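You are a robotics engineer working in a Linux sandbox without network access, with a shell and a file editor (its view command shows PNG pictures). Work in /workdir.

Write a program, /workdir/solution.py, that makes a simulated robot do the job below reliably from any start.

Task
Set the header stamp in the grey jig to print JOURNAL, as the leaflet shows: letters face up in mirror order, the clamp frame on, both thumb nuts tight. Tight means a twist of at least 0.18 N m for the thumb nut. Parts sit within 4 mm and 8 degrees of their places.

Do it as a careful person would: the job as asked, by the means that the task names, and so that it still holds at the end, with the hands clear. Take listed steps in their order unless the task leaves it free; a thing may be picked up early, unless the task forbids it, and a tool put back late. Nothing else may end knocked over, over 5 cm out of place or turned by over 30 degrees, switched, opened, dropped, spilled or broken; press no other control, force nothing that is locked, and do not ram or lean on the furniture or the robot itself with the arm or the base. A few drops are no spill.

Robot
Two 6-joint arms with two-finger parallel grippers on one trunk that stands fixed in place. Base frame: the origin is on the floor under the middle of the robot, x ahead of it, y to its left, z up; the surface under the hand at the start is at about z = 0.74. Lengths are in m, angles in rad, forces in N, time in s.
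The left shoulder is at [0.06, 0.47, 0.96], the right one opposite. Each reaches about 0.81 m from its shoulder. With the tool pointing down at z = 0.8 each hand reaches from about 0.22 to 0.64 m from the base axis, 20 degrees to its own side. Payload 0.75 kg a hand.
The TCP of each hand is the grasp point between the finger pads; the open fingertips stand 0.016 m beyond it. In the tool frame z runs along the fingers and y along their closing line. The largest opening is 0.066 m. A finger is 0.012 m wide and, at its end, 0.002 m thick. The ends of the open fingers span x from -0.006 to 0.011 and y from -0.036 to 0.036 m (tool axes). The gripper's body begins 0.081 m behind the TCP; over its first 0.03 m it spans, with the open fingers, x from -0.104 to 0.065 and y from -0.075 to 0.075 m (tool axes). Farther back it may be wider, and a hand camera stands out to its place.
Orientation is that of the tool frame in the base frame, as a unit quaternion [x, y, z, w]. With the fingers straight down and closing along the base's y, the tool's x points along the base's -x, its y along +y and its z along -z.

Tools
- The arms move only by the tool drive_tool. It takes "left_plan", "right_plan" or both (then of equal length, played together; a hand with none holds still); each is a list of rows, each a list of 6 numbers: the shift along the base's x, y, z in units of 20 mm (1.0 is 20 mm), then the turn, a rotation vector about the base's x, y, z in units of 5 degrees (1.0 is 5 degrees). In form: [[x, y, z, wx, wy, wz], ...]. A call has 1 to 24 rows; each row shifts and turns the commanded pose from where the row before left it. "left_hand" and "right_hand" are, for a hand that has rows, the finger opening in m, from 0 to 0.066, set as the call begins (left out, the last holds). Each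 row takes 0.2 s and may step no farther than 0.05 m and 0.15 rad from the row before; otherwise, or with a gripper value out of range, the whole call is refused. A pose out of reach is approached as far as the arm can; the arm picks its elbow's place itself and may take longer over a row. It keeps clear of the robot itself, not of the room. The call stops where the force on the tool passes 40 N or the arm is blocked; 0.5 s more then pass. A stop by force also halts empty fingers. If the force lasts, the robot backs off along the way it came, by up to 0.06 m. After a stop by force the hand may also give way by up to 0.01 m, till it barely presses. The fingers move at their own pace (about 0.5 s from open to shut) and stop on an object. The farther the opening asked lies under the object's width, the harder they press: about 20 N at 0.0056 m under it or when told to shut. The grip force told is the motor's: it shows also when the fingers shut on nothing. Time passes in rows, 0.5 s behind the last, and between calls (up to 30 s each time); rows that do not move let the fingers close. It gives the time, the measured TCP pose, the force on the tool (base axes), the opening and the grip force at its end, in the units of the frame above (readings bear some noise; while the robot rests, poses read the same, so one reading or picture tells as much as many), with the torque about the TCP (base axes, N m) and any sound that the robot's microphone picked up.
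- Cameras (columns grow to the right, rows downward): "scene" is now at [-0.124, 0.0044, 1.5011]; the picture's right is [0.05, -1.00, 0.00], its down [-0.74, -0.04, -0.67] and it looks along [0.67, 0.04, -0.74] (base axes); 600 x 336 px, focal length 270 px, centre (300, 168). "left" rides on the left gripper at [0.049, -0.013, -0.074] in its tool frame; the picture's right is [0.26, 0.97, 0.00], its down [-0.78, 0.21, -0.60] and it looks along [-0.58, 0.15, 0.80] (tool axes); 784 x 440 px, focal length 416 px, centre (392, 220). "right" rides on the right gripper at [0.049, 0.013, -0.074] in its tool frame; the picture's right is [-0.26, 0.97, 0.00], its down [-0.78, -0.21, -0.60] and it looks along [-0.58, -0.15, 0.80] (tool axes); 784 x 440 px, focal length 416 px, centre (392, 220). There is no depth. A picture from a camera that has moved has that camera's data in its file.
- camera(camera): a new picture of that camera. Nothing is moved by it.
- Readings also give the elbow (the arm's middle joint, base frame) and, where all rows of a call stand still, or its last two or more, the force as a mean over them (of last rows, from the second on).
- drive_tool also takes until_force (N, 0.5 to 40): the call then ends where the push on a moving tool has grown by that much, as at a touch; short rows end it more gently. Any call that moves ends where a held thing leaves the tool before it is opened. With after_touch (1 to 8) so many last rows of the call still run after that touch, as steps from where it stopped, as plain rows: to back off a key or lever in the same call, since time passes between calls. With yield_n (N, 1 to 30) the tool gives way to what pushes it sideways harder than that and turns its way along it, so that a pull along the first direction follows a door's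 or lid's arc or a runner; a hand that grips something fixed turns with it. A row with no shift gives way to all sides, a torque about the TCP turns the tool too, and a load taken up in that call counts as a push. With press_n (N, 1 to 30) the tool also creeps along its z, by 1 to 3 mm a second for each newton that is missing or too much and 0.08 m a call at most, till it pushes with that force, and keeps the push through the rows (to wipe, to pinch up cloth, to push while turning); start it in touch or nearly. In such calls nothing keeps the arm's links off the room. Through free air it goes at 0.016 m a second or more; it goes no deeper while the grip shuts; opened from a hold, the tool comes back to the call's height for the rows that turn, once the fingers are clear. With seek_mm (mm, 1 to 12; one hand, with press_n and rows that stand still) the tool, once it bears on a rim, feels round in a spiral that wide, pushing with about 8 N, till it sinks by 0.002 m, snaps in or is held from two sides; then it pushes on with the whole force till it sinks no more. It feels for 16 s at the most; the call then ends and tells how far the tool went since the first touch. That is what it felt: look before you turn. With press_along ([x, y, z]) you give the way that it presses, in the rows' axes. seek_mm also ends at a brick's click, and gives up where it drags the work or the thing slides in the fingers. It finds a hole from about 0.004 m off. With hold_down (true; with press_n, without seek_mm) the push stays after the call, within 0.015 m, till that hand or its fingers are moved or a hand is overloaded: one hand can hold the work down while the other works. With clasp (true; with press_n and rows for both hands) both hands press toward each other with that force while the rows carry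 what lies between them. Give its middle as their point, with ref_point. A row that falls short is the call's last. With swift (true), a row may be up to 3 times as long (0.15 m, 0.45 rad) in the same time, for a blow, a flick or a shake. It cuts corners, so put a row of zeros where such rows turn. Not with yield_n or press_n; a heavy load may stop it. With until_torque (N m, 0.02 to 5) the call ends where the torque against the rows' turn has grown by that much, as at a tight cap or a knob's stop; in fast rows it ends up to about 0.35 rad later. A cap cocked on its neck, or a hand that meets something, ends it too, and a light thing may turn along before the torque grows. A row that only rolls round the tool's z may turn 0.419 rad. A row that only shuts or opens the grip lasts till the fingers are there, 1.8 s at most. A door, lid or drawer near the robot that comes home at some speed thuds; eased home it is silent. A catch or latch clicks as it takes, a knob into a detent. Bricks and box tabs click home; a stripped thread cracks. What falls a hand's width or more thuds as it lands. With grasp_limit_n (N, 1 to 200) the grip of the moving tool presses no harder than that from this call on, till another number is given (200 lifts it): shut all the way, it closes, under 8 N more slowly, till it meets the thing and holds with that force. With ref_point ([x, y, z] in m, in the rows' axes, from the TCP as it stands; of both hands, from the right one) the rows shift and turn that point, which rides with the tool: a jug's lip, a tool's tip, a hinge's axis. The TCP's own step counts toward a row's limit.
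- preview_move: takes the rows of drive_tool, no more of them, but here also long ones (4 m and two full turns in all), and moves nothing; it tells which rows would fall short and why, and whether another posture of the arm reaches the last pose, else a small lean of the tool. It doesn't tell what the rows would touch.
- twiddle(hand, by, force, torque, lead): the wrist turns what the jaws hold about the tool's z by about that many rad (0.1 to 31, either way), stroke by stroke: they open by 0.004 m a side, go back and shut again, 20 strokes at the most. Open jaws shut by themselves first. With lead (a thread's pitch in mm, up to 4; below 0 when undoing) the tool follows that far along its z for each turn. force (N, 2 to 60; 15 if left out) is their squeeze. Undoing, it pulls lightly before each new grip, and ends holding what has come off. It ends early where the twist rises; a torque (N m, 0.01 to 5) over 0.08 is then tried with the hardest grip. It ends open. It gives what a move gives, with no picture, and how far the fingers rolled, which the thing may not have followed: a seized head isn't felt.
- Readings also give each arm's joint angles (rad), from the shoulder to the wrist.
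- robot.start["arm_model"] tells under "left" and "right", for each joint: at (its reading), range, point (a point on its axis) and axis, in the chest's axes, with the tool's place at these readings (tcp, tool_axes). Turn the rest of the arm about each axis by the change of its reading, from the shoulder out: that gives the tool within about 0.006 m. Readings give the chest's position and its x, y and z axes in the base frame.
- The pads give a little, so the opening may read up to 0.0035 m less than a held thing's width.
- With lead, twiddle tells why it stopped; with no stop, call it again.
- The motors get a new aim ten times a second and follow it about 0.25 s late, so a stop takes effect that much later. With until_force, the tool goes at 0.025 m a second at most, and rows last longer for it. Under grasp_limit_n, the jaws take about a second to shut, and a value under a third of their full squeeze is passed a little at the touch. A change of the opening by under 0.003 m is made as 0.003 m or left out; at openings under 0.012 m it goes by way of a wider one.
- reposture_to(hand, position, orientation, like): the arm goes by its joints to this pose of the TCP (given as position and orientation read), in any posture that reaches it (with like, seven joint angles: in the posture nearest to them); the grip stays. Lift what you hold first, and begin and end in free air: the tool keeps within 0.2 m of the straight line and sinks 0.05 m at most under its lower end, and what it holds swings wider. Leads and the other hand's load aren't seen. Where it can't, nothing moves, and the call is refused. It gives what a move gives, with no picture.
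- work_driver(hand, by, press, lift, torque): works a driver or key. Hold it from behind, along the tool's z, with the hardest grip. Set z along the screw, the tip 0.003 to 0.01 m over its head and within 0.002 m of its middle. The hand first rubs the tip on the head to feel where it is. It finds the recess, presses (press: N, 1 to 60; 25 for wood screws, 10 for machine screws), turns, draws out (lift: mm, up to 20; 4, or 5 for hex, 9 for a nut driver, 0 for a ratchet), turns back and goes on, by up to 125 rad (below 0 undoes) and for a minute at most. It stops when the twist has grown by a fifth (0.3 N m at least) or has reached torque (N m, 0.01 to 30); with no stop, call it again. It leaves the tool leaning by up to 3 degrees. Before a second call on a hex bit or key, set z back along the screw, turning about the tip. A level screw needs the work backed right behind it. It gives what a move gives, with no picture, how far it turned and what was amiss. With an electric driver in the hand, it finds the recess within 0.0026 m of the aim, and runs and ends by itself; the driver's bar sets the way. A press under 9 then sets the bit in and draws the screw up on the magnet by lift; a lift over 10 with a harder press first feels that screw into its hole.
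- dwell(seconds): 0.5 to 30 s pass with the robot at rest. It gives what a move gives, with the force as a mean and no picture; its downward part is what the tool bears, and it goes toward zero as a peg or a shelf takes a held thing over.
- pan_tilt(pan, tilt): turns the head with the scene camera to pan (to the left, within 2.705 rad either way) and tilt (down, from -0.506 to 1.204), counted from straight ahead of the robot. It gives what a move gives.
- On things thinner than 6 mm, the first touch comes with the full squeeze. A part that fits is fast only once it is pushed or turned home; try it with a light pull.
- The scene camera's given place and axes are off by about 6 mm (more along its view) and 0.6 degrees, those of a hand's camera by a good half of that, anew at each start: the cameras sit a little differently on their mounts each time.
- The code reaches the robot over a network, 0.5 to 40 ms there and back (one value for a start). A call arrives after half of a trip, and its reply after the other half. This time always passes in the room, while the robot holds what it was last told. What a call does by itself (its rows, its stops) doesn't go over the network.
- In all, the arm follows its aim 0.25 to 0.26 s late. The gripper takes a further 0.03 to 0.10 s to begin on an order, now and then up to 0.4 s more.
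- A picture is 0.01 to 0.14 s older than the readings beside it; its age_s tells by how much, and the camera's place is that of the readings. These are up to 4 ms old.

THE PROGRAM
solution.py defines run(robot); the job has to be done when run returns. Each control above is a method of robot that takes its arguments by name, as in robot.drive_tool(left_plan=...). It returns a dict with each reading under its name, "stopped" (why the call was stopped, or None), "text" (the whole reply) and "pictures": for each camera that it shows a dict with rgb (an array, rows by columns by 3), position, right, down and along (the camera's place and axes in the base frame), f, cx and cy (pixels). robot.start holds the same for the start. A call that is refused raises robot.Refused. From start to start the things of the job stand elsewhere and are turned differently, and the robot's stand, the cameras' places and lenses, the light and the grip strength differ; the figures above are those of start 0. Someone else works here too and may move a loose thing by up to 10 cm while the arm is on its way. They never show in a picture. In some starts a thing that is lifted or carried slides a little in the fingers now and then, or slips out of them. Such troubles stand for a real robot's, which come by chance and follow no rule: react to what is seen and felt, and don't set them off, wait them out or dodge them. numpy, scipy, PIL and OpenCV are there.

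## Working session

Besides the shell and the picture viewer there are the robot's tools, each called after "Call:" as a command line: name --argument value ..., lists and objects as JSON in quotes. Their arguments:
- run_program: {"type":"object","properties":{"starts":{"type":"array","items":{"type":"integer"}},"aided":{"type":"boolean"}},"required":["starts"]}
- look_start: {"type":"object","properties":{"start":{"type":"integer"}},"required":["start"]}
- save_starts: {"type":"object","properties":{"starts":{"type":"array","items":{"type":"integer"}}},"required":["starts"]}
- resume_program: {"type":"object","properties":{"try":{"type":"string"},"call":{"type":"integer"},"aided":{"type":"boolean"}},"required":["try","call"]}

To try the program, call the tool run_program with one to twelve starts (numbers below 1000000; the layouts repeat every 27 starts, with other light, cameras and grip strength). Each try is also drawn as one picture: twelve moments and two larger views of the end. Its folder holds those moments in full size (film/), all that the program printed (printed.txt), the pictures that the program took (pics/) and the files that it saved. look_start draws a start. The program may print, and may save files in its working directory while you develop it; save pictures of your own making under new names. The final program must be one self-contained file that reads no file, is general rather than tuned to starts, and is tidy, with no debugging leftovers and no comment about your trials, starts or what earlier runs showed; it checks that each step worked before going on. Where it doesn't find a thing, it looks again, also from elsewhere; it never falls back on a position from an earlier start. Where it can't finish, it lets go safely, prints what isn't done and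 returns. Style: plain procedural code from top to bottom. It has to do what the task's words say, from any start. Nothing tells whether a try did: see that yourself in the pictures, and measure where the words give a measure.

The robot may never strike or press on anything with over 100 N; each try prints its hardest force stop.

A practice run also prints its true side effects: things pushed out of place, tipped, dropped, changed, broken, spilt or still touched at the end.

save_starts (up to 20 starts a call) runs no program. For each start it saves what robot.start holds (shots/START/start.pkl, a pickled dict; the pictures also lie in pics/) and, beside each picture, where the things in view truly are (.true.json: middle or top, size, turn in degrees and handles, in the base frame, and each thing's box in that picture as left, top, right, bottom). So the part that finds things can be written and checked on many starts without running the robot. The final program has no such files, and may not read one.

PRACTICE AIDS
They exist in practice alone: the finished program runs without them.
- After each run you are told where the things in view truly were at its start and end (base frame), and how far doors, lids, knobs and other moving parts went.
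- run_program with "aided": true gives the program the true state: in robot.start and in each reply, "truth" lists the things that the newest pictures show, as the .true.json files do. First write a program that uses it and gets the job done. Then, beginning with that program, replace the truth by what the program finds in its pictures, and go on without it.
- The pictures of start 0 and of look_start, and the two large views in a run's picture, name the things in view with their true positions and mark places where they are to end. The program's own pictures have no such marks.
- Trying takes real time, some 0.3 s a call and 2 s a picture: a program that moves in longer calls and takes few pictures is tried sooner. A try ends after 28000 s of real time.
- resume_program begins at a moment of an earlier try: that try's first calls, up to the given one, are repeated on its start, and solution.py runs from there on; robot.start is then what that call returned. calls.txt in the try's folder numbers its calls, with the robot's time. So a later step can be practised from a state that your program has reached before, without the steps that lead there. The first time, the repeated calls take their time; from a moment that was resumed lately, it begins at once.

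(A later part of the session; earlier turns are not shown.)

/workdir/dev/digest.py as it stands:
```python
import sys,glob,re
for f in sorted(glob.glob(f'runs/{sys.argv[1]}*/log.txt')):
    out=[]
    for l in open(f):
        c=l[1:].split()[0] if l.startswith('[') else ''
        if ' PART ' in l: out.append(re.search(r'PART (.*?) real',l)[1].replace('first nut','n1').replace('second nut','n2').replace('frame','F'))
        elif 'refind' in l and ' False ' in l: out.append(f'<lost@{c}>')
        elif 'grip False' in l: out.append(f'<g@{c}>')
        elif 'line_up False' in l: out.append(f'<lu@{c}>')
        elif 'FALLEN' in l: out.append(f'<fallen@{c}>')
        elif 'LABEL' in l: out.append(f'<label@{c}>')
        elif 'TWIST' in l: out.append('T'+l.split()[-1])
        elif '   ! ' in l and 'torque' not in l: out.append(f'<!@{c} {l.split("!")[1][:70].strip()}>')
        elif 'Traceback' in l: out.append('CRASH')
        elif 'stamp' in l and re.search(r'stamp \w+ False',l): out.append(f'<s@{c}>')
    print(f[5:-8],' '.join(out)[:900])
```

Call:
run_program --starts '[191,198,203,209,205,210,211,208,218,225,192,193]' --aided true

```text
start 191: the program ran to its end; ended at 957 s after 532 calls; force stops 0; side effects: none; picture: runs/040_start191/film.png
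truly, at the start (base frame, m): letter block middle [0.516, 0.21, 0.76], turned -71.0 degrees; letter block middle [0.516, -0.272, 0.76], turned -105.0 degrees; letter block middle [0.58, -0.288, 0.76], turned -105.0 degrees; letter block middle [0.504, -0.32, 0.76], turned -105.0 degrees; letter block middle [0.578, 0.232, 0.76], turned -71.0 degrees; letter block middle [0.499, 0.257, 0.76], turned -71.0 degrees; letter block middle [0.562, 0.279, 0.76], turned -71.0 degrees; clamp frame middle [0.615, -0.02, 0.758], turned -79.0 degrees; thumb nut middle [0.662, 0.248, 0.746], turned -87.0 degrees; thumb nut middle [0.435, -0.07, 0.746], turned -176.0 degrees; header stamp block middle [0.515, -0.03, 0.772], turned -90.0 degrees; teal type tray middle [0.539, 0.244, 0.745], turned -71.0 degrees; frame rest middle [0.615, -0.02, 0.747], turned -79.0 degrees; blue type tray middle [0.542, -0.304, 0.745], turned -105.0 degrees
truly, at the end (base frame, m): letter block middle [0.515, 0.001, 0.786], turned -90.0 degrees; letter block middle [0.515, 0.019, 0.786], turned -90.0 degrees; clamp frame middle [0.515, -0.03, 0.782], turned -90.0 degrees; thumb nut middle [0.515, -0.122, 0.792], turned -13.0 degrees; thumb nut middle [0.515, 0.062, 0.792], turned 160.0 degrees; fountain pen cap middle [0.478, -0.52, 0.777], turned -90.0 degrees; fountain pen cap middle [0.478, -0.565, 0.777], turned -90.0 degrees; nib section middle [0.535, -0.52, 0.784], turned 90.0 degrees; nib section middle [0.535, -0.565, 0.784], turned 90.0 degrees; nib holder middle [0.505, -0.565, 0.767], turned -90.0 degrees; blue type tray middle [0.542, -0.304, 0.745], turned -105.0 degrees; nib section middle [0.535, -0.61, 0.784], turned 90.0 degrees; teal type tray middle [0.539, 0.244, 0.745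], turned -71.0 degrees
JOURNAL is set, the frame is on and both nuts are tight.

start 198: the program ran to its end; ended at 959 s after 518 calls; force stops 0; side effects: none; picture: runs/040_start198/film.png
truly, at the start (base frame, m): letter block middle [0.493, 0.182, 0.76], turned -80.0 degrees; letter block middle [0.466, -0.248, 0.76], turned -87.0 degrees; letter block middle [0.532, -0.245, 0.76], turned -87.0 degrees; letter block middle [0.469, -0.298, 0.76], turned -87.0 degrees; letter block middle [0.558, 0.193, 0.76], turned -80.0 degrees; letter block middle [0.484, 0.231, 0.76], turned -80.0 degrees; letter block middle [0.549, 0.243, 0.76], turned -80.0 degrees; clamp frame middle [0.61, -0.024, 0.758], turned -83.0 degrees; thumb nut middle [0.647, 0.207, 0.746], turned -46.0 degrees; thumb nut middle [0.697, -0.153, 0.746], turned -58.0 degrees; header stamp block middle [0.515, -0.03, 0.772], turned -90.0 degrees; blue type tray middle [0.501, -0.271, 0.745], turned -87.0 degrees; teal type tray middle [0.521, 0.212, 0.745], turned -80.0 degrees; frame rest middle [0.61, -0.024, 0.747], turned -83.0 degrees; fountain pen cap middle [0.478, -0.52, 0.777], turned -90.0 degrees
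truly, at the end (base frame, m): letter block middle [0.514, -0.065, 0.786], turned -90.0 degrees; letter block middle [0.514, -0.048, 0.786], turned -90.0 degrees; letter block middle [0.514, 0.002, 0.786], turned -90.0 degrees; letter block middle [0.515, 0.019, 0.786], turned -90.0 degrees; clamp frame middle [0.515, -0.03, 0.782], turned -90.0 degrees; thumb nut middle [0.515, -0.122, 0.792], turned -17.0 degrees; thumb nut middle [0.515, 0.062, 0.792], turned -55.0 degrees; fountain pen cap middle [0.478, -0.52, 0.777], turned -90.0 degrees; fountain pen cap middle [0.478, -0.565, 0.777], turned -90.0 degrees; nib section middle [0.535, -0.52, 0.784], turned 90.0 degrees; blue type tray middle [0.501, -0.271, 0.745], turned -87.0 degrees; nib section middle [0.535, -0.565, 0.784], turned 90.0 degrees; nib holder middle [0.505, -0.565, 0.767], turned -90.0 degrees; nib section middle [0.535, -0.61, 0.784], turned 90.0 degrees; teal type tray middle [0.521, 0.212, 0.745], turned -80.0 degrees
JOURNAL is set, the frame is on and both nuts are tight.

start 203: the program ran to its end; ended at 954 s after 520 calls; force stops 0; side effects: none; picture: runs/040_start203/film.png
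truly, at the start (base frame, m): letter block middle [0.425, 0.204, 0.76], turned -62.0 degrees; letter block middle [0.399, -0.208, 0.76], turned -59.0 degrees; letter block middle [0.456, -0.174, 0.76], turned -59.0 degrees; letter block middle [0.425, -0.251, 0.76], turned -59.0 degrees; letter block middle [0.483, 0.235, 0.76], turned -62.0 degrees; letter block middle [0.402, 0.248, 0.76], turned -62.0 degrees; letter block middle [0.46, 0.279, 0.76], turned -62.0 degrees; clamp frame middle [0.613, -0.006, 0.758], turned -88.0 degrees; thumb nut middle [0.588, 0.264, 0.746], turned -25.0 degrees; thumb nut middle [0.68, 0.147, 0.746], turned -122.0 degrees; teal type tray middle [0.443, 0.241, 0.745], turned -62.0 degrees; header stamp block middle [0.515, 0.02, 0.772], turned -90.0 degrees; blue type tray middle [0.441, -0.213, 0.745], turned -59.0 degrees; frame rest middle [0.613, -0.006, 0.747], turned -88.0 degrees
truly, at the end (base frame, m): letter block middle [0.515, -0.015, 0.786], turned -90.0 degrees; letter block middle [0.515, 0.019, 0.786], turned -90.0 degrees; letter block middle [0.515, 0.035, 0.786], turned -90.0 degrees; letter block middle [0.515, 0.053, 0.786], turned -90.0 degrees; letter block middle [0.515, 0.069, 0.786], turned -90.0 degrees; clamp frame middle [0.515, 0.019, 0.782], turned -90.0 degrees; thumb nut middle [0.515, -0.072, 0.792], turned -52.0 degrees; thumb nut middle [0.515, 0.112, 0.792], turned -121.0 degrees; fountain pen cap middle [0.478, -0.47, 0.777], turned -90.0 degrees; fountain pen cap middle [0.478, -0.515, 0.777], turned -90.0 degrees; nib section middle [0.535, -0.47, 0.784], turned 90.0 degrees; fountain pen cap middle [0.478, -0.56, 0.777], turned -90.0 degrees; teal type tray middle [0.443, 0.241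, 0.745], turned -62.0 degrees; nib section middle [0.535, -0.515, 0.784], turned 90.0 degrees; nib holder middle [0.505, -0.515, 0.767], turned -90.0 degrees; blue type tray middle [0.441, -0.213, 0.745], turned -59.0 degrees
JOURNAL is set, the frame is on and both nuts are tight.

start 209: the program ran to its end; ended at 977 s after 546 calls; force stops 0; side effects: none; picture: runs/040_start209/film.png
truly, at the start (base frame, m): letter block middle [0.51, 0.267, 0.76], turned -95.0 degrees; letter block middle [0.5, -0.172, 0.76], turned -90.0 degrees; letter block middle [0.566, -0.172, 0.76], turned -90.0 degrees; letter block middle [0.5, -0.222, 0.76], turned -90.0 degrees; letter block middle [0.576, 0.261, 0.76], turned -95.0 degrees; letter block middle [0.514, 0.317, 0.76], turned -95.0 degrees; letter block middle [0.58, 0.311, 0.76], turned -95.0 degrees; clamp frame middle [0.593, 0.027, 0.758], turned -90.0 degrees; thumb nut middle [0.39, 0.149, 0.746], turned 34.0 degrees; thumb nut middle [0.661, -0.282, 0.746], turned 16.0 degrees; header stamp block middle [0.515, 0.02, 0.772], turned -90.0 degrees; teal type tray middle [0.545, 0.289, 0.745], turned -95.0 degrees; blue type tray middle [0.533, -0.197, 0.745], turned -90.0 degrees; frame rest middle [0.593, 0.027, 0.747], turned -90.0 degrees
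truly, at the end (base frame, m): letter block middle [0.515, 0.019, 0.786], turned -90.0 degrees; letter block middle [0.515, 0.036, 0.786], turned -90.0 degrees; letter block middle [0.515, 0.053, 0.786], turned -90.0 degrees; letter block middle [0.515, 0.069, 0.786], turned -90.0 degrees; clamp frame middle [0.515, 0.02, 0.782], turned -90.0 degrees; thumb nut middle [0.515, -0.072, 0.792], turned 167.0 degrees; thumb nut middle [0.515, 0.112, 0.792], turned -61.0 degrees; fountain pen cap middle [0.478, -0.47, 0.777], turned -90.0 degrees; fountain pen cap middle [0.478, -0.515, 0.777], turned -90.0 degrees; nib section middle [0.535, -0.47, 0.784], turned 90.0 degrees; fountain pen cap middle [0.478, -0.56, 0.777], turned -90.0 degrees; nib section middle [0.535, -0.515, 0.784], turned 90.0 degrees; nib holder middle [0.505, -0.515, 0.767], turned -90.0 degrees; nib section middle [0.535, -0.56, 0.784], turned 90.0 degrees; teal type tray middle [0.545, 0.289, 0.745], turned -95.0 degrees; blue type tray middle [0.533, -0.197, 0.745], turned -90.0 degrees
JOURNAL is set, the frame is on and both nuts are tight.

start 205: the program ran to its end; ended at 861 s after 492 calls; force stops 0; side effects: none; picture: runs/040_start205/film.png
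truly, at the start (base frame, m): letter block middle [0.352, 0.121, 0.76], turned -61.0 degrees; letter block middle [0.429, -0.305, 0.76], turned -113.0 degrees; letter block middle [0.489, -0.331, 0.76], turned -113.0 degrees; letter block middle [0.409, -0.351, 0.76], turned -113.0 degrees; letter block middle [0.409, 0.154, 0.76], turned -61.0 degrees; letter block middle [0.327, 0.165, 0.76], turned -61.0 degrees; letter block middle [0.385, 0.197, 0.76], turned -61.0 degrees; clamp frame middle [0.543, -0.061, 0.758], turned -91.0 degrees; thumb nut middle [0.559, 0.115, 0.746], turned -129.0 degrees; thumb nut middle [0.609, -0.14, 0.746], turned -110.0 degrees; teal type tray middle [0.368, 0.159, 0.745], turned -61.0 degrees; header stamp block middle [0.465, -0.08, 0.772], turned -90.0 degrees; frame rest middle [0.543, -0.061, 0.747], turned -91.0 degrees; blue type tray middle [0.449, -0.341, 0.745], turned -113.0 degrees
truly, at the end (base frame, m): letter block middle [0.464, -0.116, 0.786], turned -90.0 degrees; letter block middle [0.465, -0.099, 0.786], turned -90.0 degrees; letter block middle [0.465, -0.082, 0.786], turned -90.0 degrees; letter block middle [0.465, -0.066, 0.786], turned -90.0 degrees; letter block middle [0.465, -0.048, 0.786], turned -90.0 degrees; letter block middle [0.465, -0.031, 0.786], turned -90.0 degrees; clamp frame middle [0.465, -0.08, 0.782], turned -90.0 degrees; thumb nut middle [0.465, -0.172, 0.792], turned -14.0 degrees; thumb nut middle [0.465, 0.012, 0.792], turned -108.0 degrees; blue type tray middle [0.449, -0.341, 0.745], turned -113.0 degrees; fountain pen cap middle [0.428, -0.57, 0.777], turned -90.0 degrees; nib section middle [0.485, -0.57, 0.784], turned 90.0 degrees; fountain pen cap middle [0.428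, -0.615, 0.777], turned -90.0 degrees; nib holder middle [0.455, -0.615, 0.767], turned -90.0 degrees; teal type tray middle [0.368, 0.159, 0.745], turned -61.0 degrees; fountain pen cap middle [0.428, -0.66, 0.777], turned -90.0 degrees
JOURNAL is set, the frame is on and both nuts are tight.

start 210: the program ran to its end; ended at 900 s after 523 calls; force stops 0; side effects: none; picture: runs/040_start210/film.png
truly, at the start (base frame, m): letter block middle [0.329, 0.108, 0.76], turned -86.0 degrees; letter block middle [0.464, -0.329, 0.76], turned -73.0 degrees; letter block middle [0.527, -0.31, 0.76], turned -73.0 degrees; letter block middle [0.478, -0.377, 0.76], turned -73.0 degrees; letter block middle [0.395, 0.112, 0.76], turned -86.0 degrees; letter block middle [0.326, 0.158, 0.76], turned -86.0 degrees; letter block middle [0.391, 0.162, 0.76], turned -86.0 degrees; clamp frame middle [0.558, -0.064, 0.758], turned -81.0 degrees; thumb nut middle [0.555, 0.3, 0.746], turned 11.0 degrees; thumb nut middle [0.652, -0.279, 0.746], turned -59.0 degrees; teal type tray middle [0.36, 0.135, 0.745], turned -86.0 degrees; header stamp block middle [0.465, -0.08, 0.772], turned -90.0 degrees; frame rest middle [0.558, -0.064, 0.747], turned -81.0 degrees
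truly, at the end (base frame, m): letter block middle [0.465, -0.047, 0.786], turned -90.0 degrees; letter block middle [0.465, -0.031, 0.786], turned -90.0 degrees; clamp frame middle [0.465, -0.08, 0.782], turned -90.0 degrees; thumb nut middle [0.465, 0.012, 0.792], turned -53.0 degrees; nib section middle [0.485, -0.57, 0.784], turned 90.0 degrees; blue type tray middle [0.502, -0.343, 0.745], turned -73.0 degrees; fountain pen cap middle [0.428, -0.615, 0.777], turned -90.0 degrees; nib holder middle [0.455, -0.615, 0.767], turned -90.0 degrees; fountain pen cap middle [0.428, -0.66, 0.777], turned -90.0 degrees; teal type tray middle [0.36, 0.135, 0.745], turned -86.0 degrees; nib section middle [0.485, -0.66, 0.784], turned 90.0 degrees; header stamp block middle [0.465, -0.08, 0.772], turned -90.0 degrees
JOURNAL is set, the frame is on and both nuts are tight.

start 211: the program ran to its end; ended at 857 s after 496 calls; force stops 0; side effects: none; picture: runs/040_start211/film.png
truly, at the start (base frame, m): letter block middle [0.368, 0.156, 0.76], turned -83.0 degrees; letter block middle [0.498, -0.326, 0.76], turned -74.0 degrees; letter block middle [0.561, -0.308, 0.76], turned -74.0 degrees; letter block middle [0.511, -0.374, 0.76], turned -74.0 degrees; letter block middle [0.433, 0.165, 0.76], turned -83.0 degrees; letter block middle [0.361, 0.206, 0.76], turned -83.0 degrees; letter block middle [0.427, 0.214, 0.76], turned -83.0 degrees; clamp frame middle [0.586, -0.11, 0.758], turned -117.0 degrees; thumb nut middle [0.549, 0.124, 0.746], turned 10.0 degrees; thumb nut middle [0.359, -0.227, 0.746], turned -11.0 degrees; teal type tray middle [0.397, 0.185, 0.745], turned -83.0 degrees; header stamp block middle [0.465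, -0.08, 0.772], turned -90.0 degrees; frame rest middle [0.586, -0.11, 0.747], turned -117.0 degrees; blue type tray middle [0.536, -0.341, 0.745], turned -74.0 degrees
truly, at the end (base frame, m): letter block middle [0.465, -0.047, 0.786], turned -90.0 degrees; letter block middle [0.465, -0.031, 0.786], turned -90.0 degrees; clamp frame middle [0.465, -0.079, 0.782], turned -90.0 degrees; thumb nut middle [0.465, 0.012, 0.792], turned -58.0 degrees; fountain pen cap middle [0.428, -0.57, 0.777], turned -90.0 degrees; nib section middle [0.485, -0.57, 0.784], turned 90.0 degrees; fountain pen cap middle [0.428, -0.615, 0.777], turned -90.0 degrees; blue type tray middle [0.536, -0.341, 0.745], turned -74.0 degrees; teal type tray middle [0.397, 0.185, 0.745], turned -83.0 degrees; nib holder middle [0.455, -0.615, 0.767], turned -90.0 degrees; fountain pen cap middle [0.428, -0.66, 0.777], turned -90.0 degrees; nib section middle [0.485, -0.66, 0.784], turned 90.0 degrees; header stamp block middle [0.465, -0.08, 0.772], turned -90.0 degrees
JOURNAL is set, the frame is on and both nuts are tight.

start 208: the program ran to its end; ended at 805 s after 459 calls; force stops 0; side effects: none; picture: runs/040_start208/film.png
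truly, at the start (base frame, m): letter block middle [0.463, 0.263, 0.76], turned -73.0 degrees; letter block middle [0.325, -0.178, 0.76], turned -95.0 degrees; letter block middle [0.391, -0.183, 0.76], turned -95.0 degrees; letter block middle [0.321, -0.228, 0.76], turned -95.0 degrees; letter block middle [0.526, 0.282, 0.76], turned -73.0 degrees; letter block middle [0.448, 0.311, 0.76], turned -73.0 degrees; letter block middle [0.511, 0.33, 0.76], turned -73.0 degrees; clamp frame middle [0.563, 0.034, 0.758], turned -85.0 degrees; thumb nut middle [0.672, 0.271, 0.746], turned -56.0 degrees; thumb nut middle [0.641, 0.054, 0.746], turned -146.0 degrees; header stamp block middle [0.465, 0.02, 0.772], turned -90.0 degrees; blue type tray middle [0.356, -0.206, 0.745], turned -95.0 degrees; frame rest middle [0.563, 0.034, 0.747], turned -85.0 degrees; teal type tray middle [0.487, 0.297, 0.745], turned -73.0 degrees
truly, at the end (base frame, m): letter block middle [0.465, -0.031, 0.786], turned -90.0 degrees; letter block middle [0.464, -0.016, 0.786], turned -90.0 degrees; letter block middle [0.464, 0.001, 0.786], turned -90.0 degrees; letter block middle [0.465, 0.018, 0.786], turned -90.0 degrees; letter block middle [0.465, 0.034, 0.786], turned -90.0 degrees; letter block middle [0.465, 0.051, 0.786], turned -90.0 degrees; letter block middle [0.465, 0.068, 0.786], turned -90.0 degrees; clamp frame middle [0.465, 0.019, 0.782], turned -90.0 degrees; thumb nut middle [0.465, -0.072, 0.792], turned 128.0 degrees; thumb nut middle [0.465, 0.112, 0.792], turned -132.0 degrees; fountain pen cap middle [0.428, -0.47, 0.777], turned -90.0 degrees; fountain pen cap middle [0.428, -0.515, 0.777], turned -90.0 degrees; nib section middle [0.485, -0.47, 0.784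], turned 90.0 degrees; nib section middle [0.485, -0.515, 0.784], turned 90.0 degrees; fountain pen cap middle [0.428, -0.56, 0.777], turned -90.0 degrees; nib holder middle [0.455, -0.515, 0.767], turned -90.0 degrees
JOURNAL is set, the frame is on and both nuts are tight.

start 218: the program ran to its end; ended at 984 s after 545 calls; force stops 0; side effects: none; picture: runs/040_start218/film.png
truly, at the start (base frame, m): letter block middle [0.516, 0.21, 0.76], turned -71.0 degrees; letter block middle [0.516, -0.272, 0.76], turned -105.0 degrees; letter block middle [0.58, -0.288, 0.76], turned -105.0 degrees; letter block middle [0.504, -0.32, 0.76], turned -105.0 degrees; letter block middle [0.578, 0.232, 0.76], turned -71.0 degrees; letter block middle [0.499, 0.257, 0.76], turned -71.0 degrees; letter block middle [0.562, 0.279, 0.76], turned -71.0 degrees; clamp frame middle [0.615, -0.02, 0.758], turned -79.0 degrees; thumb nut middle [0.662, 0.248, 0.746], turned -87.0 degrees; thumb nut middle [0.435, -0.07, 0.746], turned -176.0 degrees; teal type tray middle [0.539, 0.244, 0.745], turned -71.0 degrees; header stamp block middle [0.515, -0.03, 0.772], turned -90.0 degrees; frame rest middle [0.615, -0.02, 0.747], turned -79.0 degrees
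truly, at the end (base frame, m): letter block middle [0.515, -0.015, 0.786], turned -90.0 degrees; letter block middle [0.515, 0.003, 0.786], turned -90.0 degrees; letter block middle [0.515, 0.019, 0.786], turned -90.0 degrees; clamp frame middle [0.515, -0.03, 0.782], turned -90.0 degrees; thumb nut middle [0.515, -0.122, 0.792], turned -118.0 degrees; thumb nut middle [0.515, 0.062, 0.792], turned 152.0 degrees; fountain pen cap middle [0.478, -0.52, 0.777], turned -90.0 degrees; fountain pen cap middle [0.478, -0.565, 0.777], turned -90.0 degrees; nib section middle [0.535, -0.52, 0.784], turned 90.0 degrees; nib section middle [0.535, -0.565, 0.784], turned 90.0 degrees; nib holder middle [0.505, -0.565, 0.767], turned -90.0 degrees; blue type tray middle [0.542, -0.304, 0.745], turned -105.0 degrees; nib section middle [0.535, -0.61, 0.784], turned 90.0 degrees; teal type tray middle [0.539, 0.244, 0.745], turned -71.0 degrees
JOURNAL is set, the frame is on and both nuts are tight.

start 225: the program ran to its end; ended at 976 s after 517 calls; force stops 0; side effects: none; picture: runs/040_start225/film.png
truly, at the start (base frame, m): letter block middle [0.493, 0.182, 0.76], turned -80.0 degrees; letter block middle [0.466, -0.248, 0.76], turned -87.0 degrees; letter block middle [0.532, -0.245, 0.76], turned -87.0 degrees; letter block middle [0.469, -0.298, 0.76], turned -87.0 degrees; letter block middle [0.558, 0.193, 0.76], turned -80.0 degrees; letter block middle [0.484, 0.231, 0.76], turned -80.0 degrees; letter block middle [0.549, 0.243, 0.76], turned -80.0 degrees; clamp frame middle [0.61, -0.024, 0.758], turned -83.0 degrees; thumb nut middle [0.647, 0.207, 0.746], turned -46.0 degrees; thumb nut middle [0.697, -0.153, 0.746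], turned -58.0 degrees; header stamp block middle [0.515, -0.03, 0.772], turned -90.0 degrees; teal type tray middle [0.521, 0.212, 0.745], turned -80.0 degrees; blue type tray middle [0.501, -0.271, 0.745], turned -87.0 degrees; frame rest middle [0.61, -0.024, 0.747], turned -83.0 degrees
truly, at the end (base frame, m): letter block middle [0.515, -0.081, 0.786], turned -90.0 degrees; letter block middle [0.515, -0.066, 0.786], turned -90.0 degrees; letter block middle [0.515, -0.048, 0.786], turned -90.0 degrees; letter block middle [0.515, -0.015, 0.786], turned -90.0 degrees; letter block middle [0.515, 0.002, 0.786], turned -90.0 degrees; letter block middle [0.515, 0.019, 0.786], turned -90.0 degrees; clamp frame middle [0.516, -0.03, 0.782], turned -90.0 degrees; thumb nut middle [0.515, -0.122, 0.792], turned -60.0 degrees; thumb nut middle [0.515, 0.062, 0.792], turned -67.0 degrees; fountain pen cap middle [0.478, -0.52, 0.777], turned -90.0 degrees; fountain pen cap middle [0.478, -0.565, 0.777], turned -90.0 degrees; nib section middle [0.535, -0.52, 0.784], turned 90.0 degrees; blue type tray middle [0.501, -0.271, 0.745], turned -87.0 degrees; nib section middle [0.535, -0.565, 0.784], turned 90.0 degrees; nib holder middle [0.505, -0.565, 0.767], turned -90.0 degrees; nib section middle [0.535, -0.61, 0.784], turned 90.0 degrees
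JOURNAL is set, the frame is on and both nuts are tight.

start 192: the program ran to its end; ended at 926 s after 525 calls; force stops 0; side effects: none; picture: runs/040_start192/film.png
truly, at the start (base frame, m): letter block middle [0.314, 0.302, 0.76], turned -105.0 degrees; letter block middle [0.488, -0.124, 0.76], turned -85.0 degrees; letter block middle [0.554, -0.118, 0.76], turned -85.0 degrees; letter block middle [0.492, -0.174, 0.76], turned -85.0 degrees; letter block middle [0.378, 0.285, 0.76], turned -105.0 degrees; letter block middle [0.326, 0.35, 0.76], turned -105.0 degrees; letter block middle [0.39, 0.334, 0.76], turned -105.0 degrees; clamp frame middle [0.555, 0.076, 0.758], turned -94.0 degrees; thumb nut middle [0.629, 0.072, 0.746], turned -112.0 degrees; thumb nut middle [0.366, 0.013, 0.746], turned 40.0 degrees; header stamp block middle [0.465, 0.07, 0.772], turned -90.0 degrees; teal type tray middle [0.352, 0.318, 0.745], turned -105.0 degrees; frame rest middle [0.555, 0.076, 0.747], turned -94.0 degrees; blue type tray middle [0.523, -0.146, 0.745], turned -85.0 degrees; header stamp leaflet middle [0.773, -0.025, 0.873], turned -91.0 degrees
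truly, at the end (base frame, m): letter block middle [0.464, 0.019, 0.786], turned -90.0 degrees; letter block middle [0.465, 0.034, 0.786], turned -90.0 degrees; letter block middle [0.465, 0.051, 0.786], turned -90.0 degrees; letter block middle [0.465, 0.067, 0.786], turned -90.0 degrees; letter block middle [0.465, 0.084, 0.786], turned -90.0 degrees; letter block middle [0.465, 0.101, 0.786], turned -90.0 degrees; letter block middle [0.465, 0.117, 0.786], turned -90.0 degrees; clamp frame middle [0.465, 0.069, 0.782], turned -90.0 degrees; thumb nut middle [0.465, 0.162, 0.792], turned -180.0 degrees; fountain pen cap middle [0.428, -0.42, 0.777], turned -90.0 degrees; fountain pen cap middle [0.428, -0.465, 0.777], turned -90.0 degrees; teal type tray middle [0.352, 0.318, 0.745], turned -105.0 degrees; nib section middle [0.485, -0.42, 0.784], turned 90.0 degrees; fountain pen cap middle [0.428, -0.51, 0.777], turned -90.0 degrees; nib section middle [0.485, -0.465, 0.784], turned 90.0 degrees; nib holder middle [0.455, -0.465, 0.767], turned -90.0 degrees
JOURNAL is set, the frame is on and both nuts are tight.

start 193: the program ran to its end; ended at 791 s after 465 calls; force stops 0; side effects: none; picture: runs/040_start193/film.png
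truly, at the start (base frame, m): letter block middle [0.375, 0.237, 0.76], turned -104.0 degrees; letter block middle [0.401, -0.205, 0.76], turned -75.0 degrees; letter block middle [0.464, -0.187, 0.76], turned -75.0 degrees; letter block middle [0.414, -0.253, 0.76], turned -75.0 degrees; letter block middle [0.439, 0.221, 0.76], turned -104.0 degrees; letter block middle [0.387, 0.286, 0.76], turned -104.0 degrees; letter block middle [0.451, 0.27, 0.76], turned -104.0 degrees; clamp frame middle [0.57, 0.02, 0.758], turned -90.0 degrees; thumb nut middle [0.386, 0.069, 0.746], turned -141.0 degrees; thumb nut middle [0.67, -0.172, 0.746], turned 131.0 degrees; teal type tray middle [0.413, 0.253, 0.745], turned -104.0 degrees; header stamp block middle [0.465, 0.02, 0.772], turned -90.0 degrees; blue type tray middle [0.439, -0.22, 0.745], turned -75.0 degrees; frame rest middle [0.57, 0.02, 0.747], turned -90.0 degrees; header stamp leaflet middle [0.766, 0.142, 0.873], turned -77.0 degrees
truly, at the end (base frame, m): letter block middle [0.465, -0.015, 0.786], turned -90.0 degrees; letter block middle [0.465, 0.002, 0.786], turned -90.0 degrees; letter block middle [0.465, 0.018, 0.786], turned -90.0 degrees; letter block middle [0.465, 0.035, 0.786], turned -90.0 degrees; letter block middle [0.465, 0.052, 0.786], turned -90.0 degrees; letter block middle [0.465, 0.068, 0.786], turned -90.0 degrees; clamp frame middle [0.465, 0.021, 0.782], turned -90.0 degrees; thumb nut middle [0.465, 0.112, 0.792], turned -87.0 degrees; fountain pen cap middle [0.428, -0.47, 0.777], turned -90.0 degrees; fountain pen cap middle [0.428, -0.515, 0.777], turned -90.0 degrees; nib section middle [0.485, -0.47, 0.784], turned 90.0 degrees; nib section middle [0.485, -0.515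, 0.784], turned 90.0 degrees; fountain pen cap middle [0.428, -0.56, 0.777], turned -90.0 degrees; nib holder middle [0.455, -0.515, 0.767], turned -90.0 degrees; teal type tray middle [0.413, 0.253, 0.745], turned -104.0 degrees; nib section middle [0.485, -0.56, 0.784], turned 90.0 degrees
JOURNAL is set, the frame is on and both nuts are tight.
```

```bash
cd /workdir && python3 dev/digest.py 040 && python3 dev/nutstat.py 040 | tail -30; cp -r src src_040
```

```text
040_start191 J J O U R N A L F F n1 n1 n1 T0.35 n2 n2 <!@481 drive_tool None left hand out of reach, approached as far as the arm> T0.37
040_start192 J O O U U R R N A L F F n1 n1 T0.35 n2 n2 T0.44
040_start193 J O U R N A L F n1 n1 T0.21 n2 n2 n2 <lost@345> n2 T0.27
040_start198 J J O U R N A A L F F F <lost@244> <fallen@251> F n1 n1 n1 T0.21 n2 n2 T0.24
040_start203 J J O U U R R N A L F F n1 n1 n1 T0.33 n2 n2 T0.41
040_start205 J J O U R N N A A L F n1 n1 n1 T0.26 n2 n2 T0.36
040_start208 J <g@60> <g@62> O U R N A L F n1 n1 n1 T0.29 n2 n2 T0.36
040_start209 J O U U R R N A L F F n1 n1 n1 T0.28 n2 n2 n2 T0.41
040_start210 J O U R N N A L F F n1 n1 T0.23 n2 <lu@374> <lu@382> n2 T0.28
040_start211 J J O U R N N A L F n1 n1 T0.42 n2 n2 T0.40
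040_start218 J J O U R N A L F F n1 n1 n1 <lu@342> T0.30 n2 n2 T0.41
040_start225 J J O U R N A L F F n1 <!@241 drive_tool stopped in row 8 (left hand): the held thing left the tool> <fallen@247> n1 <fallen@267> n1 n1 n1 T0.41 n2 n2 T0.40
040_start19 r c 0.1 slant 0 xz -0.0 x 513.1 seatF S(-0.8,-2.9,-3.3) GT0.72 S(0.5,0.2,6.7) W(-1.0,0.4,51.3) seatT
040_start19 l c 4.1 slant 22 xz -0.4 x 514.1 seatF S(-0.9,-1.0,-0.9) GT0.62 S(0.6,-0.2,0.7) seatT
040_start19 l c 9.7 slant 36 xz -0.6 x 469.5 seatF S(-2.4,0.6,-1.9) GT0.69 S(-0.1,-0.5,0.5) seatT
040_start19 l c 0.0 slant 0 xz -0.0 x 470.9 seatF S(-0.4,1.5,-1.9) GT0.72 S(-0.3,-0.0,0.7) seatT
040_start19 r c 2.0 slant 16 xz -0.3 x 461.7 seatF S(1.6,1.9,3.6) GT0.66 S(0.4,0.3,1.3) seatT
040_start19 l c 0.0 slant 0 xz -0.0 x 461.6 seatF S(0.9,-0.4,0.8) seatF
040_start19 l c 0.0 slant 0 xz -0.0 x 461.6 seatF S(-1.1,-1.4,1.6) GT0.75 S(0.2,-0.4,0.7) seatT
040_start19 r c 0.1 slant 0 xz -0.0 x 506.2 seatF S(0.0,-0.3,-0.4) GT0.71 S(-1.1,-0.6,1.0) seatT
040_start19 r c 10.3 slant 36 xz -0.6 x 506.7 seatF S(-0.7,-0.7,-0.2) GT0.66 S(1.9,1.2,6.8) W(-1.6,-1.1,51.2) seatT
040_start20 r c 1.0 slant 11 xz -0.2 x 512.3 seatF S(-0.2,-0.7,0.0) GT0.74 S(3.0,1.7,7.7) W(2.0,-0.3,58.4) W(4.9,-3.2,58.0) GT0.79 S(-1.3,-0.8,1.5) seatT
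040_start20 l c 8.6 slant 34 xz -0.6 x 512.5 seatF S(-0.5,-0.4,-0.2) GT0.59 S(-0.5,0.3,0.9) seatT
040_start20 r c 0.0 slant 0 xz -0.0 x 461.9 seatF S(-0.3,-0.2,0.2) GT0.76 S(0.4,0.3,1.3) seatT
040_start20 r c 3.0 slant 20 xz -0.3 x 462.7 seatF S(-1.6,-1.0,-1.7) GT0.63 S(0.9,-0.1,0.0) seatT
040_start20 l c 5.9 slant 28 xz -0.5 x 462.5 seatF S(-2.5,0.1,-2.5) GT0.69 S(1.6,-2.5,7.8) W(1.3,2.4,58.0) W(2.9,4.2,57.5) GT0.27 GT0.68 S(-0.7,-1.1,4.8) seatF
040_start20 r c 0.1 slant 0 xz -0.1 x 462.5 seatF S(-1.4,-1.2,-1.2) GT0.75 S(0.8,0.6,4.2) W(-0.7,0.8,51.4) seatT
040_start20 l c 11.6 slant 38 xz -0.6 x 462.1 seatF S(-0.4,-0.8,-1.5) GT0.66 S(-0.6,-0.4,0.6) seatT
040_start20 r c 1.3 slant 11 xz -0.2 x 520.2 seatF S(0.5,-0.9,-0.1) GT0.71 S(0.1,-0.3,1.0) seatT
040_start20 l c 0.2 slant 8 xz -0.1 x 518.7 seatF S(-1.2,-0.2,0.1) GT0.77 S(1.7,-2.4,7.1) W(-0.3,0.4,51.6) seatT
040_start21 r c 1.8 slant 16 xz 0.3 x 465.7 seatF S(-0.5,-1.0,0.8) GT0.68 S(0.5,0.3,0.6) seatT
040_start21 l c 1.3 slant 11 xz -0.2 x 465.7 seatF S(-0.0,-1.1,0.2) GT0.68 LF GT0.69 LF GT0.71 S(0.2,-0.2,1.6) seatT
040_start21 r c 0.0 slant 0 xz -0.0 x 465.2 seatF S(0.5,0.3,-0.2) GT0.72 S(0.4,0.3,1.7) seatT
040_start21 l c 1.3 slant 11 xz -0.2 x 465.0 seatF S(-0.4,0.5,0.5) GT0.72 S(0.9,-0.4,6.5) W(-0.6,-0.1,52.0) seatT
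040_start21 r c 0.1 slant 0 xz -0.0 x 512.8 seatF S(-0.3,-0.1,0.6) GT0.67 S(-0.5,-0.6,0.5) seatT
040_start21 l c 4.1 slant 24 xz -0.4 x 514.2 seatF S(0.9,-1.5,1.4) GT0.65 S(0.5,-0.0,0.9) seatT
040_start22 r c 0.1 slant 0 xz -0.0 x 506.2 seatF S(0.3,0.6,0.8) GT0.73 S(0.6,0.2,6.3) W(-1.1,0.7,51.8) seatT
040_start22 r c 10.6 slant 36 xz -0.6 x 506.2 seatF S(-1.4,-0.8,-1.4) GT0.67 S(0.3,-0.2,-0.1) seatT
```

```bash
cd /workdir && cat src/a_geom.py src/b_kin.py src/b_shapes.py
```

```text
from itertools import cycle
from types import SimpleNamespace as Bag

import cv2
import numpy as np
from scipy.spatial import cKDTree
from scipy.spatial.transform import Rotation

TABLE = 740.0
X, Y, Z = np.eye(3)


# ---------------------------------------------------------------- poses (4 x 4, in mm)

def pose(p=(0, 0, 0), R=None):
    T = np.eye(4)
    T[:3, 3] = p
    if R is not None:
        T[:3, :3] = R
    return T


def turn(axis, degrees):
    return Rotation.from_rotvec(np.radians(degrees) * np.asarray(axis, float)).as_matrix()


def inv(T):
    return pose(-T[:3, :3].T @ T[:3, 3], T[:3, :3].T)


def carry(T, points):
    return np.asarray(points, float) @ T[:3, :3].T + T[:3, 3]


def moved(T, step):
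    """T shifted by step[:3] and turned about its own origin by step[3:], both in outer axes."""
    step = np.r_[step, np.zeros(6 - len(step))]
    return pose(T[:3, 3] + step[:3], Rotation.from_rotvec(step[3:]).as_matrix() @ T[:3, :3])


def between(A, B):
    """The step that takes pose A to pose B."""
    return np.r_[B[:3, 3] - A[:3, 3], Rotation.from_matrix(B[:3, :3] @ A[:3, :3].T).as_rotvec()]


def norm(v):
    return np.linalg.norm(v, axis=-1)


def yaw_of(T):
    return np.degrees(np.arctan2(T[1, 0] - T[0, 1], T[0, 0] + T[1, 1]))


def lean_of(T):
    return np.degrees(np.arccos(np.clip(T[2, 2], -1, 1)))


def spread(shift, lean, yaw=None):
    """Covariance of a pose step from its deviations in mm and degrees."""
    return np.diag(np.r_[np.ones(3) * shift, np.radians([lean, lean, lean if yaw is None else yaw])] ** 2)


# ---------------------------------------------------------------- the arm's geometry

SHOULDER_SIDE = {"left": 1, "right": -1}
UPPER_ARM, FOREARM, HAND = np.array([60.0, 0, 300]), 300.0, 199.7
BENT = np.arctan2(UPPER_ARM[0], UPPER_ARM[2])


def about(axis, angle):
    c, s = np.cos(angle), np.sin(angle)
    return np.array([[c, 0, s], [0, 1, 0], [-s, 0, c]] if axis == "y" else [[c, -s, 0], [s, c, 0], [0, 0, 1]])


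def links(shoulder, q):
    """The tool's pose, and a point on each joint's axis and that axis."""
    waist = about("z", q[0])
    fore = waist @ about("y", q[1] + q[2])
    rolled = fore @ about("z", q[3])
    hand = rolled @ about("y", q[4])
    elbow = shoulder + waist @ about("y", q[1]) @ UPPER_ARM
    wrist = elbow + FOREARM * fore[:, 2]
    tool = pose(wrist + HAND * hand[:, 2], hand @ about("z", q[5]))
    return (tool, np.array([shoulder, shoulder, elbow, wrist, wrist, wrist]),
            np.array([Z, waist[:, 1], waist[:, 1], fore[:, 2], rolled[:, 1], hand[:, 2]]))


def forward(shoulder, q):
    return links(shoulder, q)[0]


def joints(shoulder, T):
    """The joint angles for one or many tool poses, elbow up; the arm is nearly stretched where a pose is too far."""
    w = T[..., :3, 3] - HAND * T[..., :3, 2] - shoulder
    upper = norm(UPPER_ARM)
    elbow = np.arccos(np.clip((norm(w) ** 2 - upper ** 2 - FOREARM ** 2) / (2 * upper * FOREARM), -1, 0.985))
    pitch = np.arctan2(norm(w[..., :2]), w[..., 2]) - np.arctan2(FOREARM * np.sin(elbow), upper + FOREARM * np.cos(elbow))
    waist = np.arctan2(w[..., 1], w[..., 0])
    (cw, cf), (sw, sf) = np.cos([waist, pitch + elbow]), np.sin([waist, pitch + elbow])
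    fore = np.moveaxis(np.array([[cw * cf, sw * cf, -sf], [-sw, cw, 0 * cw], [cw * sf, sw * sf, cf]]), (0, 1), (-2, -1))
    M = fore @ T[..., :3, :3]
    return np.stack([waist, pitch - BENT, elbow + BENT, np.arctan2(M[..., 1, 2], M[..., 0, 2]),
                     np.arccos(np.clip(M[..., 2, 2], -1, 1)), np.arctan2(M[..., 2, 1], -M[..., 2, 0])], -1)


# ---------------------------------------------------------------- where the hands truly are
# An arm's errors: six joint offsets, the shift of its base, and the step of its camera, in the camera's axes.

ERROR_DOUBT = np.r_[0.02, 0.008, 0.008, 0.045, 0.045, 0.045, 6, 4, 3, 2.5, 2.5, 5, 0.005, 0.005, 0.005]
STAMP_DOUBT = np.r_[25, 25, 0.1]


def true_tool(arm, q):
    return forward(arm.shoulder + arm.errors[6:9], q + arm.errors[:6])


def read_joints(arm, T):
    """The joint readings at which the tool truly stands at pose T."""
    return joints(arm.shoulder + arm.errors[6:9], T) - arm.errors[:6]


def true_camera(arm, q):
    return true_tool(arm, q) @ arm.mount @ moved(np.eye(4), arm.errors[9:])


def stamp_steps(world, arm, q):
    """How each unknown moves the stamp's pose against the pose at which this arm's camera sees it."""
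    _, points, axes = links(arm.shoulder + arm.errors[6:9], q + arm.errors[:6])
    camera, middle = true_camera(arm, q), world.stamp.pose[:3, 3]
    lens, eye = camera[:3, :3].T, camera[:3, 3]
    steps, first = np.zeros((33, 6)), 0 if arm.name == "left" else 15
    steps[first:first + 15] = -np.block([[np.cross(axes, middle - points), axes], [np.eye(3), 0 * lens],
                                         [lens, 0 * lens], [np.cross(lens, middle - eye), lens]])
    steps[30:] = np.eye(6)[[0, 1, 5]]
    return steps.T


def calibrate(world):
    """Fits both arms' errors and the stamp's place to all sightings of the stamp."""
    prior = np.diag(np.r_[ERROR_DOUBT, ERROR_DOUBT, STAMP_DOUBT] ** -2.0)
    left, right = world.arms
    for _ in range(5):
        values = np.r_[left.errors, right.errors, between(world.stamp.first, world.stamp.pose)[[0, 1, 5]]]
        known, pull = prior.copy(), -prior @ values
        for sight in world.sights:
            J = stamp_steps(world, sight.arm, sight.q)
            miss = between(world.stamp.pose, true_camera(sight.arm, sight.q) @ sight.pose)
            weight = sight.known / (1 + sight.misfit / 20)
            known += J.T @ weight @ J
            pull += J.T @ weight @ miss
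        world.doubt = np.linalg.inv(known)
        step = world.doubt @ pull
        left.errors, right.errors = left.errors + step[:15], right.errors + step[15:30]
        world.stamp.pose = moved(world.stamp.pose, [step[30], step[31], 0, 0, 0, step[32]])
        for sight in world.sights:
            miss = between(world.stamp.pose, true_camera(sight.arm, sight.q) @ sight.pose)
            sight.misfit = miss @ sight.known @ miss


# ---------------------------------------------------------------- the parts' shapes (origin: middle of the underside)

INK = 5
WOOD, RED = (195, 150, 100), (175, 42, 42)
BRASS, GREY = ((165, 125, 40), (115, 70, 18)), ((75, 80, 90), (55, 58, 62))
WALNUT, STEEL = ((105, 72, 58), (70, 45, 32)), ((185, 185, 190), (165, 165, 168))
BLACK, BEECH = ((52, 55, 63), (38, 39, 42)), ((170, 135, 95), (125, 95, 62))
WHITE, SHADE = ((205, 200, 195), (170, 160, 150)), ((45, 25, 12), (45, 25, 12))
SIDES = (-1, 1)
FLOOR, RIM, POCKET_END, STUD_Y, STUD_TOP, FRAME_TOP = 30.0, 38.0, 56.9, 92.1, 58.0, 46.0
THREAD_TOP, NUT_WIDTH = 52.0, 25.5
WORD = "JOURNAL"
WIDTH = {"J": 12.0, "O": 17.9, "U": 16.4, "R": 15.9, "N": 16.8, "A": 17.5, "L": 13.8}
ROUND = np.c_[np.cos(np.arange(20) * np.pi / 10), np.sin(np.arange(20) * np.pi / 10)]
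GLYPHS = {  # anticlockwise outlines, clockwise holes; x is the letter's up
    "J": [[(7.9, 0), (7.9, 4.4), (-3.6, 4.4), (-5.3, 4), (-6.7, 2.8), (-7.6, 0.6), (-7.9, -1.5), (-7.8, -3.6), (-5.5, -4.3),
           (-5.5, -2), (-5.1, -0.7), (-3.9, 0)]],
    "O": [ROUND * (8.05, 7.55), ROUND * (4.8, -4.4)],
    "U": [[(8, 6.8), (-2, 6.8), (-4.3, 6.3), (-6.3, 4.9), (-7.6, 2.7), (-8.1, 0), (-7.6, -2.7), (-6.3, -4.9), (-4.3, -6.3),
           (-2, -6.8), (8, -6.8), (8, -3.5), (-2.2, -3.5), (-3.7, -2.9), (-4.6, -1.5), (-4.85, 0), (-4.6, 1.5), (-3.7, 2.9),
           (-2.2, 3.5), (8, 3.5)]],
    "R": [[(8, -6.55), (8, -2), (7.7, 0), (6.7, 1.8), (5, 2.9), (3, 3.2), (1.1, 2.8), (-0.7, 1.5), (-8, 6.55), (-8, 2.75),
           (-3, -0.6), (-1.7, -2.3), (-1.7, -2.95), (-8, -2.95), (-8, -6.55)],
          [(4.9, -2.95), (1.6, -2.95), (2.1, -0.5), (3.4, -0.1), (4.6, -1.1)]],
    "N": [[(8, 7), (-8, 7), (-8, 4.35), (2.1, -3.9), (-8, -3.9), (-8, -7), (8, -7), (8, -4.35), (-2.1, 3.9), (8, 3.9)]],
    "A": [[(8, 1), (-8, 7.3), (-8, 4.15), (-3.7, 2.45), (-3.7, -2.45), (-8, -4.15), (-8, -7.3), (8, -1)],
          [(2.5, 0), (-0.5, -1.15), (-0.5, 1.15)]],
    "L": [[(8, -5.55), (8, -1.9), (-4.9, -1.9), (-4.9, 5.5), (-8, 5.5), (-8, -5.55)]],
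}


def box(x, y, z, paint):
    ends = np.array([x if np.ndim(x) else (-x, x), y if np.ndim(y) else (-y, y), z], float)
    return ends.min(1), ends.max(1), 0, paint


def post(y, radius, z, paint):
    return np.array([-radius, y - radius, z[0]], float), np.array([radius, y + radius, z[1]], float), radius, paint


def line(a, b, n):
    a, b = np.array(a, float), np.array(b, float)
    return a + (np.arange(n) + 0.5)[:, None] / n * (b - a), np.tile((b - a) / norm(b - a), (n, 1))


def rect(x, y, z, nx, ny):
    return [line((-x, s * y, z), (x, s * y, z), nx) for s in SIDES] + [line((s * x, -y, z), (s * x, y, z), ny) for s in SIDES]


def uprights(x, y, z, n):
    return [line((a * x, b * y, z[0]), (a * x, b * y, z[1]), n) for a in SIDES for b in SIDES]


def ring(y, radius, z, n):
    a = np.arange(n) * 2 * np.pi / n
    return np.c_[radius * np.cos(a), y + radius * np.sin(a), z + 0 * a], np.c_[-np.sin(a), np.cos(a), 0 * a]


def assembled(solids, edges, prints=()):
    """An edge is its points and tangents, and maybe the one side from which it shows."""
    return Bag(solids=solids, prints=prints, points=np.vstack([e[0] for e in edges]), tangents=np.vstack([e[1] for e in edges]),
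               facing=np.vstack([e[2] if len(e) > 2 else 0 * e[1] for e in edges]))


def grown(shape):
    """A shape's solids with a margin round them."""
    return Bag(solids=[(low - 3, high + 3, radius and radius + 3, paint) for low, high, radius, paint in shape.solids], prints=())


def inked(outlines):
    ink = np.zeros((20 * INK, 20 * INK), np.uint8)
    cv2.fillPoly(ink, [np.round(16 * INK * (np.array(o) + 10)).astype(np.int32) for o in outlines], 1, shift=4)
    return ink


def stamp_shape():
    solids = [box(31.55, 115.6, (0, 18), GREY), box(22.3, 106.3, (18, FLOOR), WALNUT), box(12, 138, (0, 3.6), GREY)]
    edges = (rect(19.5, 61.9, RIM, 16, 40) + rect(19.5, 61.9, FLOOR, 12, 30) + uprights(19.5, 61.9, (FLOOR, RIM), 3)
             + rect(14.45, POCKET_END, FLOOR, 12, 30) + rect(14.45, POCKET_END, 36.55, 8, 20) + rect(15.6, 58.05, RIM, 8, 20)
             + rect(31.55, 115.6, 18, 14, 40) + rect(12, 138, 3.6, 7, 0))
    for s in SIDES:
        for x, y, top in ((14.45, POCKET_END, 36.55), (15.6, 58.05, RIM)):
            solids += [box((s * x, s * 19.5), 61.9, (FLOOR, top), BRASS), box(19.5, (s * y, s * 61.9), (FLOOR, top), BRASS)]
        solids += [post(s * STUD_Y, 11, (FLOOR, RIM), BRASS), post(s * STUD_Y, 3, (RIM, STUD_TOP - 1), STEEL),
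                   post(s * 128.4, 4.5, (3.6, 6.5), STEEL)]
        edges += [ring(s * STUD_Y, 11, RIM, 28), ring(s * STUD_Y, 11, FLOOR, 28), ring(s * STUD_Y, 2, STUD_TOP, 10),
                  ring(s * 128.4, 4.5, 6.5, 12)] + [line((a * 12, s * 117, 3.6), (a * 12, s * 137, 3.6), 6) for a in SIDES]
    return assembled(solids, edges)


def frame_shape():
    solids, edges = [], uprights(19.9, 106, (0.2, 7.7), 3)
    for z in (0.2, 7.7):
        edges += rect(19.9, 106, z, 20, 50) + rect(10.95, 57.85, z, 12, 30)
    for s in SIDES:
        solids += [box((s * 10.95, s * 19.9), 106, (0.2, 7.7), BLACK), box(19.9, (s * 57.85, s * 106), (0.2, 7.7), BLACK)]
        edges += [ring(s * STUD_Y, 3.7, 7.7, 24)] + [line((a * 11.5, s * 57.85, 7.7), (a * 19.5, s * 57.85, 7.7), 6) for a in SIDES]
    return assembled(solids, edges)


def letter_shape(letter, glyph=True):
    half = WIDTH[letter] / 2
    solids = [box(14, half, (0, 7.5), BEECH), box(10, half, (7.5, 30.5), BEECH), box(9.75, half - 0.2, (30.5, 31), WHITE)]
    edges = (rect(14, half, 0, 10, 6) + rect(14, half, 7.5, 0, 6) + uprights(14, half, (0, 7.5), 3)
             + uprights(9.95, half, (7.5, 30.5), 8) + rect(9.75, half - 0.2, 31, 12, 10)
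             + [line((a * 10, b * half, 7.5), (a * 14, b * half, 7.5), 2) for a in SIDES for b in SIDES])
    if not glyph:
        return assembled(solids + [box(7, half - 2.5, (31, 33), (RED, RED))], edges + rect(10, half, 7.5, 0, 4))
    for outline in map(np.array, GLYPHS[letter]):
        for a, b in zip(outline, np.roll(outline, -1, 0)):
            for z, side in ((31, 1), (33, -1)):
                points, tangents = line((*a, z), (*b, z), max(1, int(norm(b - a) / 1.3)))
                edges.append((points, tangents, side * np.cross(tangents, Z)))
    ink = inked(GLYPHS[letter])
    return assembled(solids, edges, [(33, ink, RED), (32, ink, (110, 25, 25))])


def nut_shape():
    return assembled([post(0, 12.7, (4, 13), BRASS), post(0, 7.6, (0, 4), BRASS)],
                     [ring(0, 12.7, 13, 72), ring(0, 12.7, 4, 48), ring(0, 3.2, 13, 36), ring(0, 7.6, 0, 48), ring(0, 3.2, 0, 24)],
                     [(z, inked([3.2 * ROUND]), SHADE[0]) for z in (-0.05, 13.05)])


STAMP, FRAME, NUT = stamp_shape(), frame_shape(), nut_shape()
LETTERS = {letter: letter_shape(letter) for letter in WORD}
BLANKS = {letter: letter_shape(letter, False) for letter in WORD}
FINGER_PARTS = [np.array([[x, y, z] for x, y, z in ((5, 0, 16.5), (-5, 0, 16.5), (5, 2, 16.5), (-5, 2, 16.5), (21, 0, -45),
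                                                    (-18, 0, -45), (21, 21, -45), (-18, 21, -45))], float),
                np.array([[x, y, z] for y in (0, 26) for x, z in ((20, -43), (25.5, -48), (28, -55), (27, -62), (-10, -62),
                                                                   (-10, -45))], float)]
```

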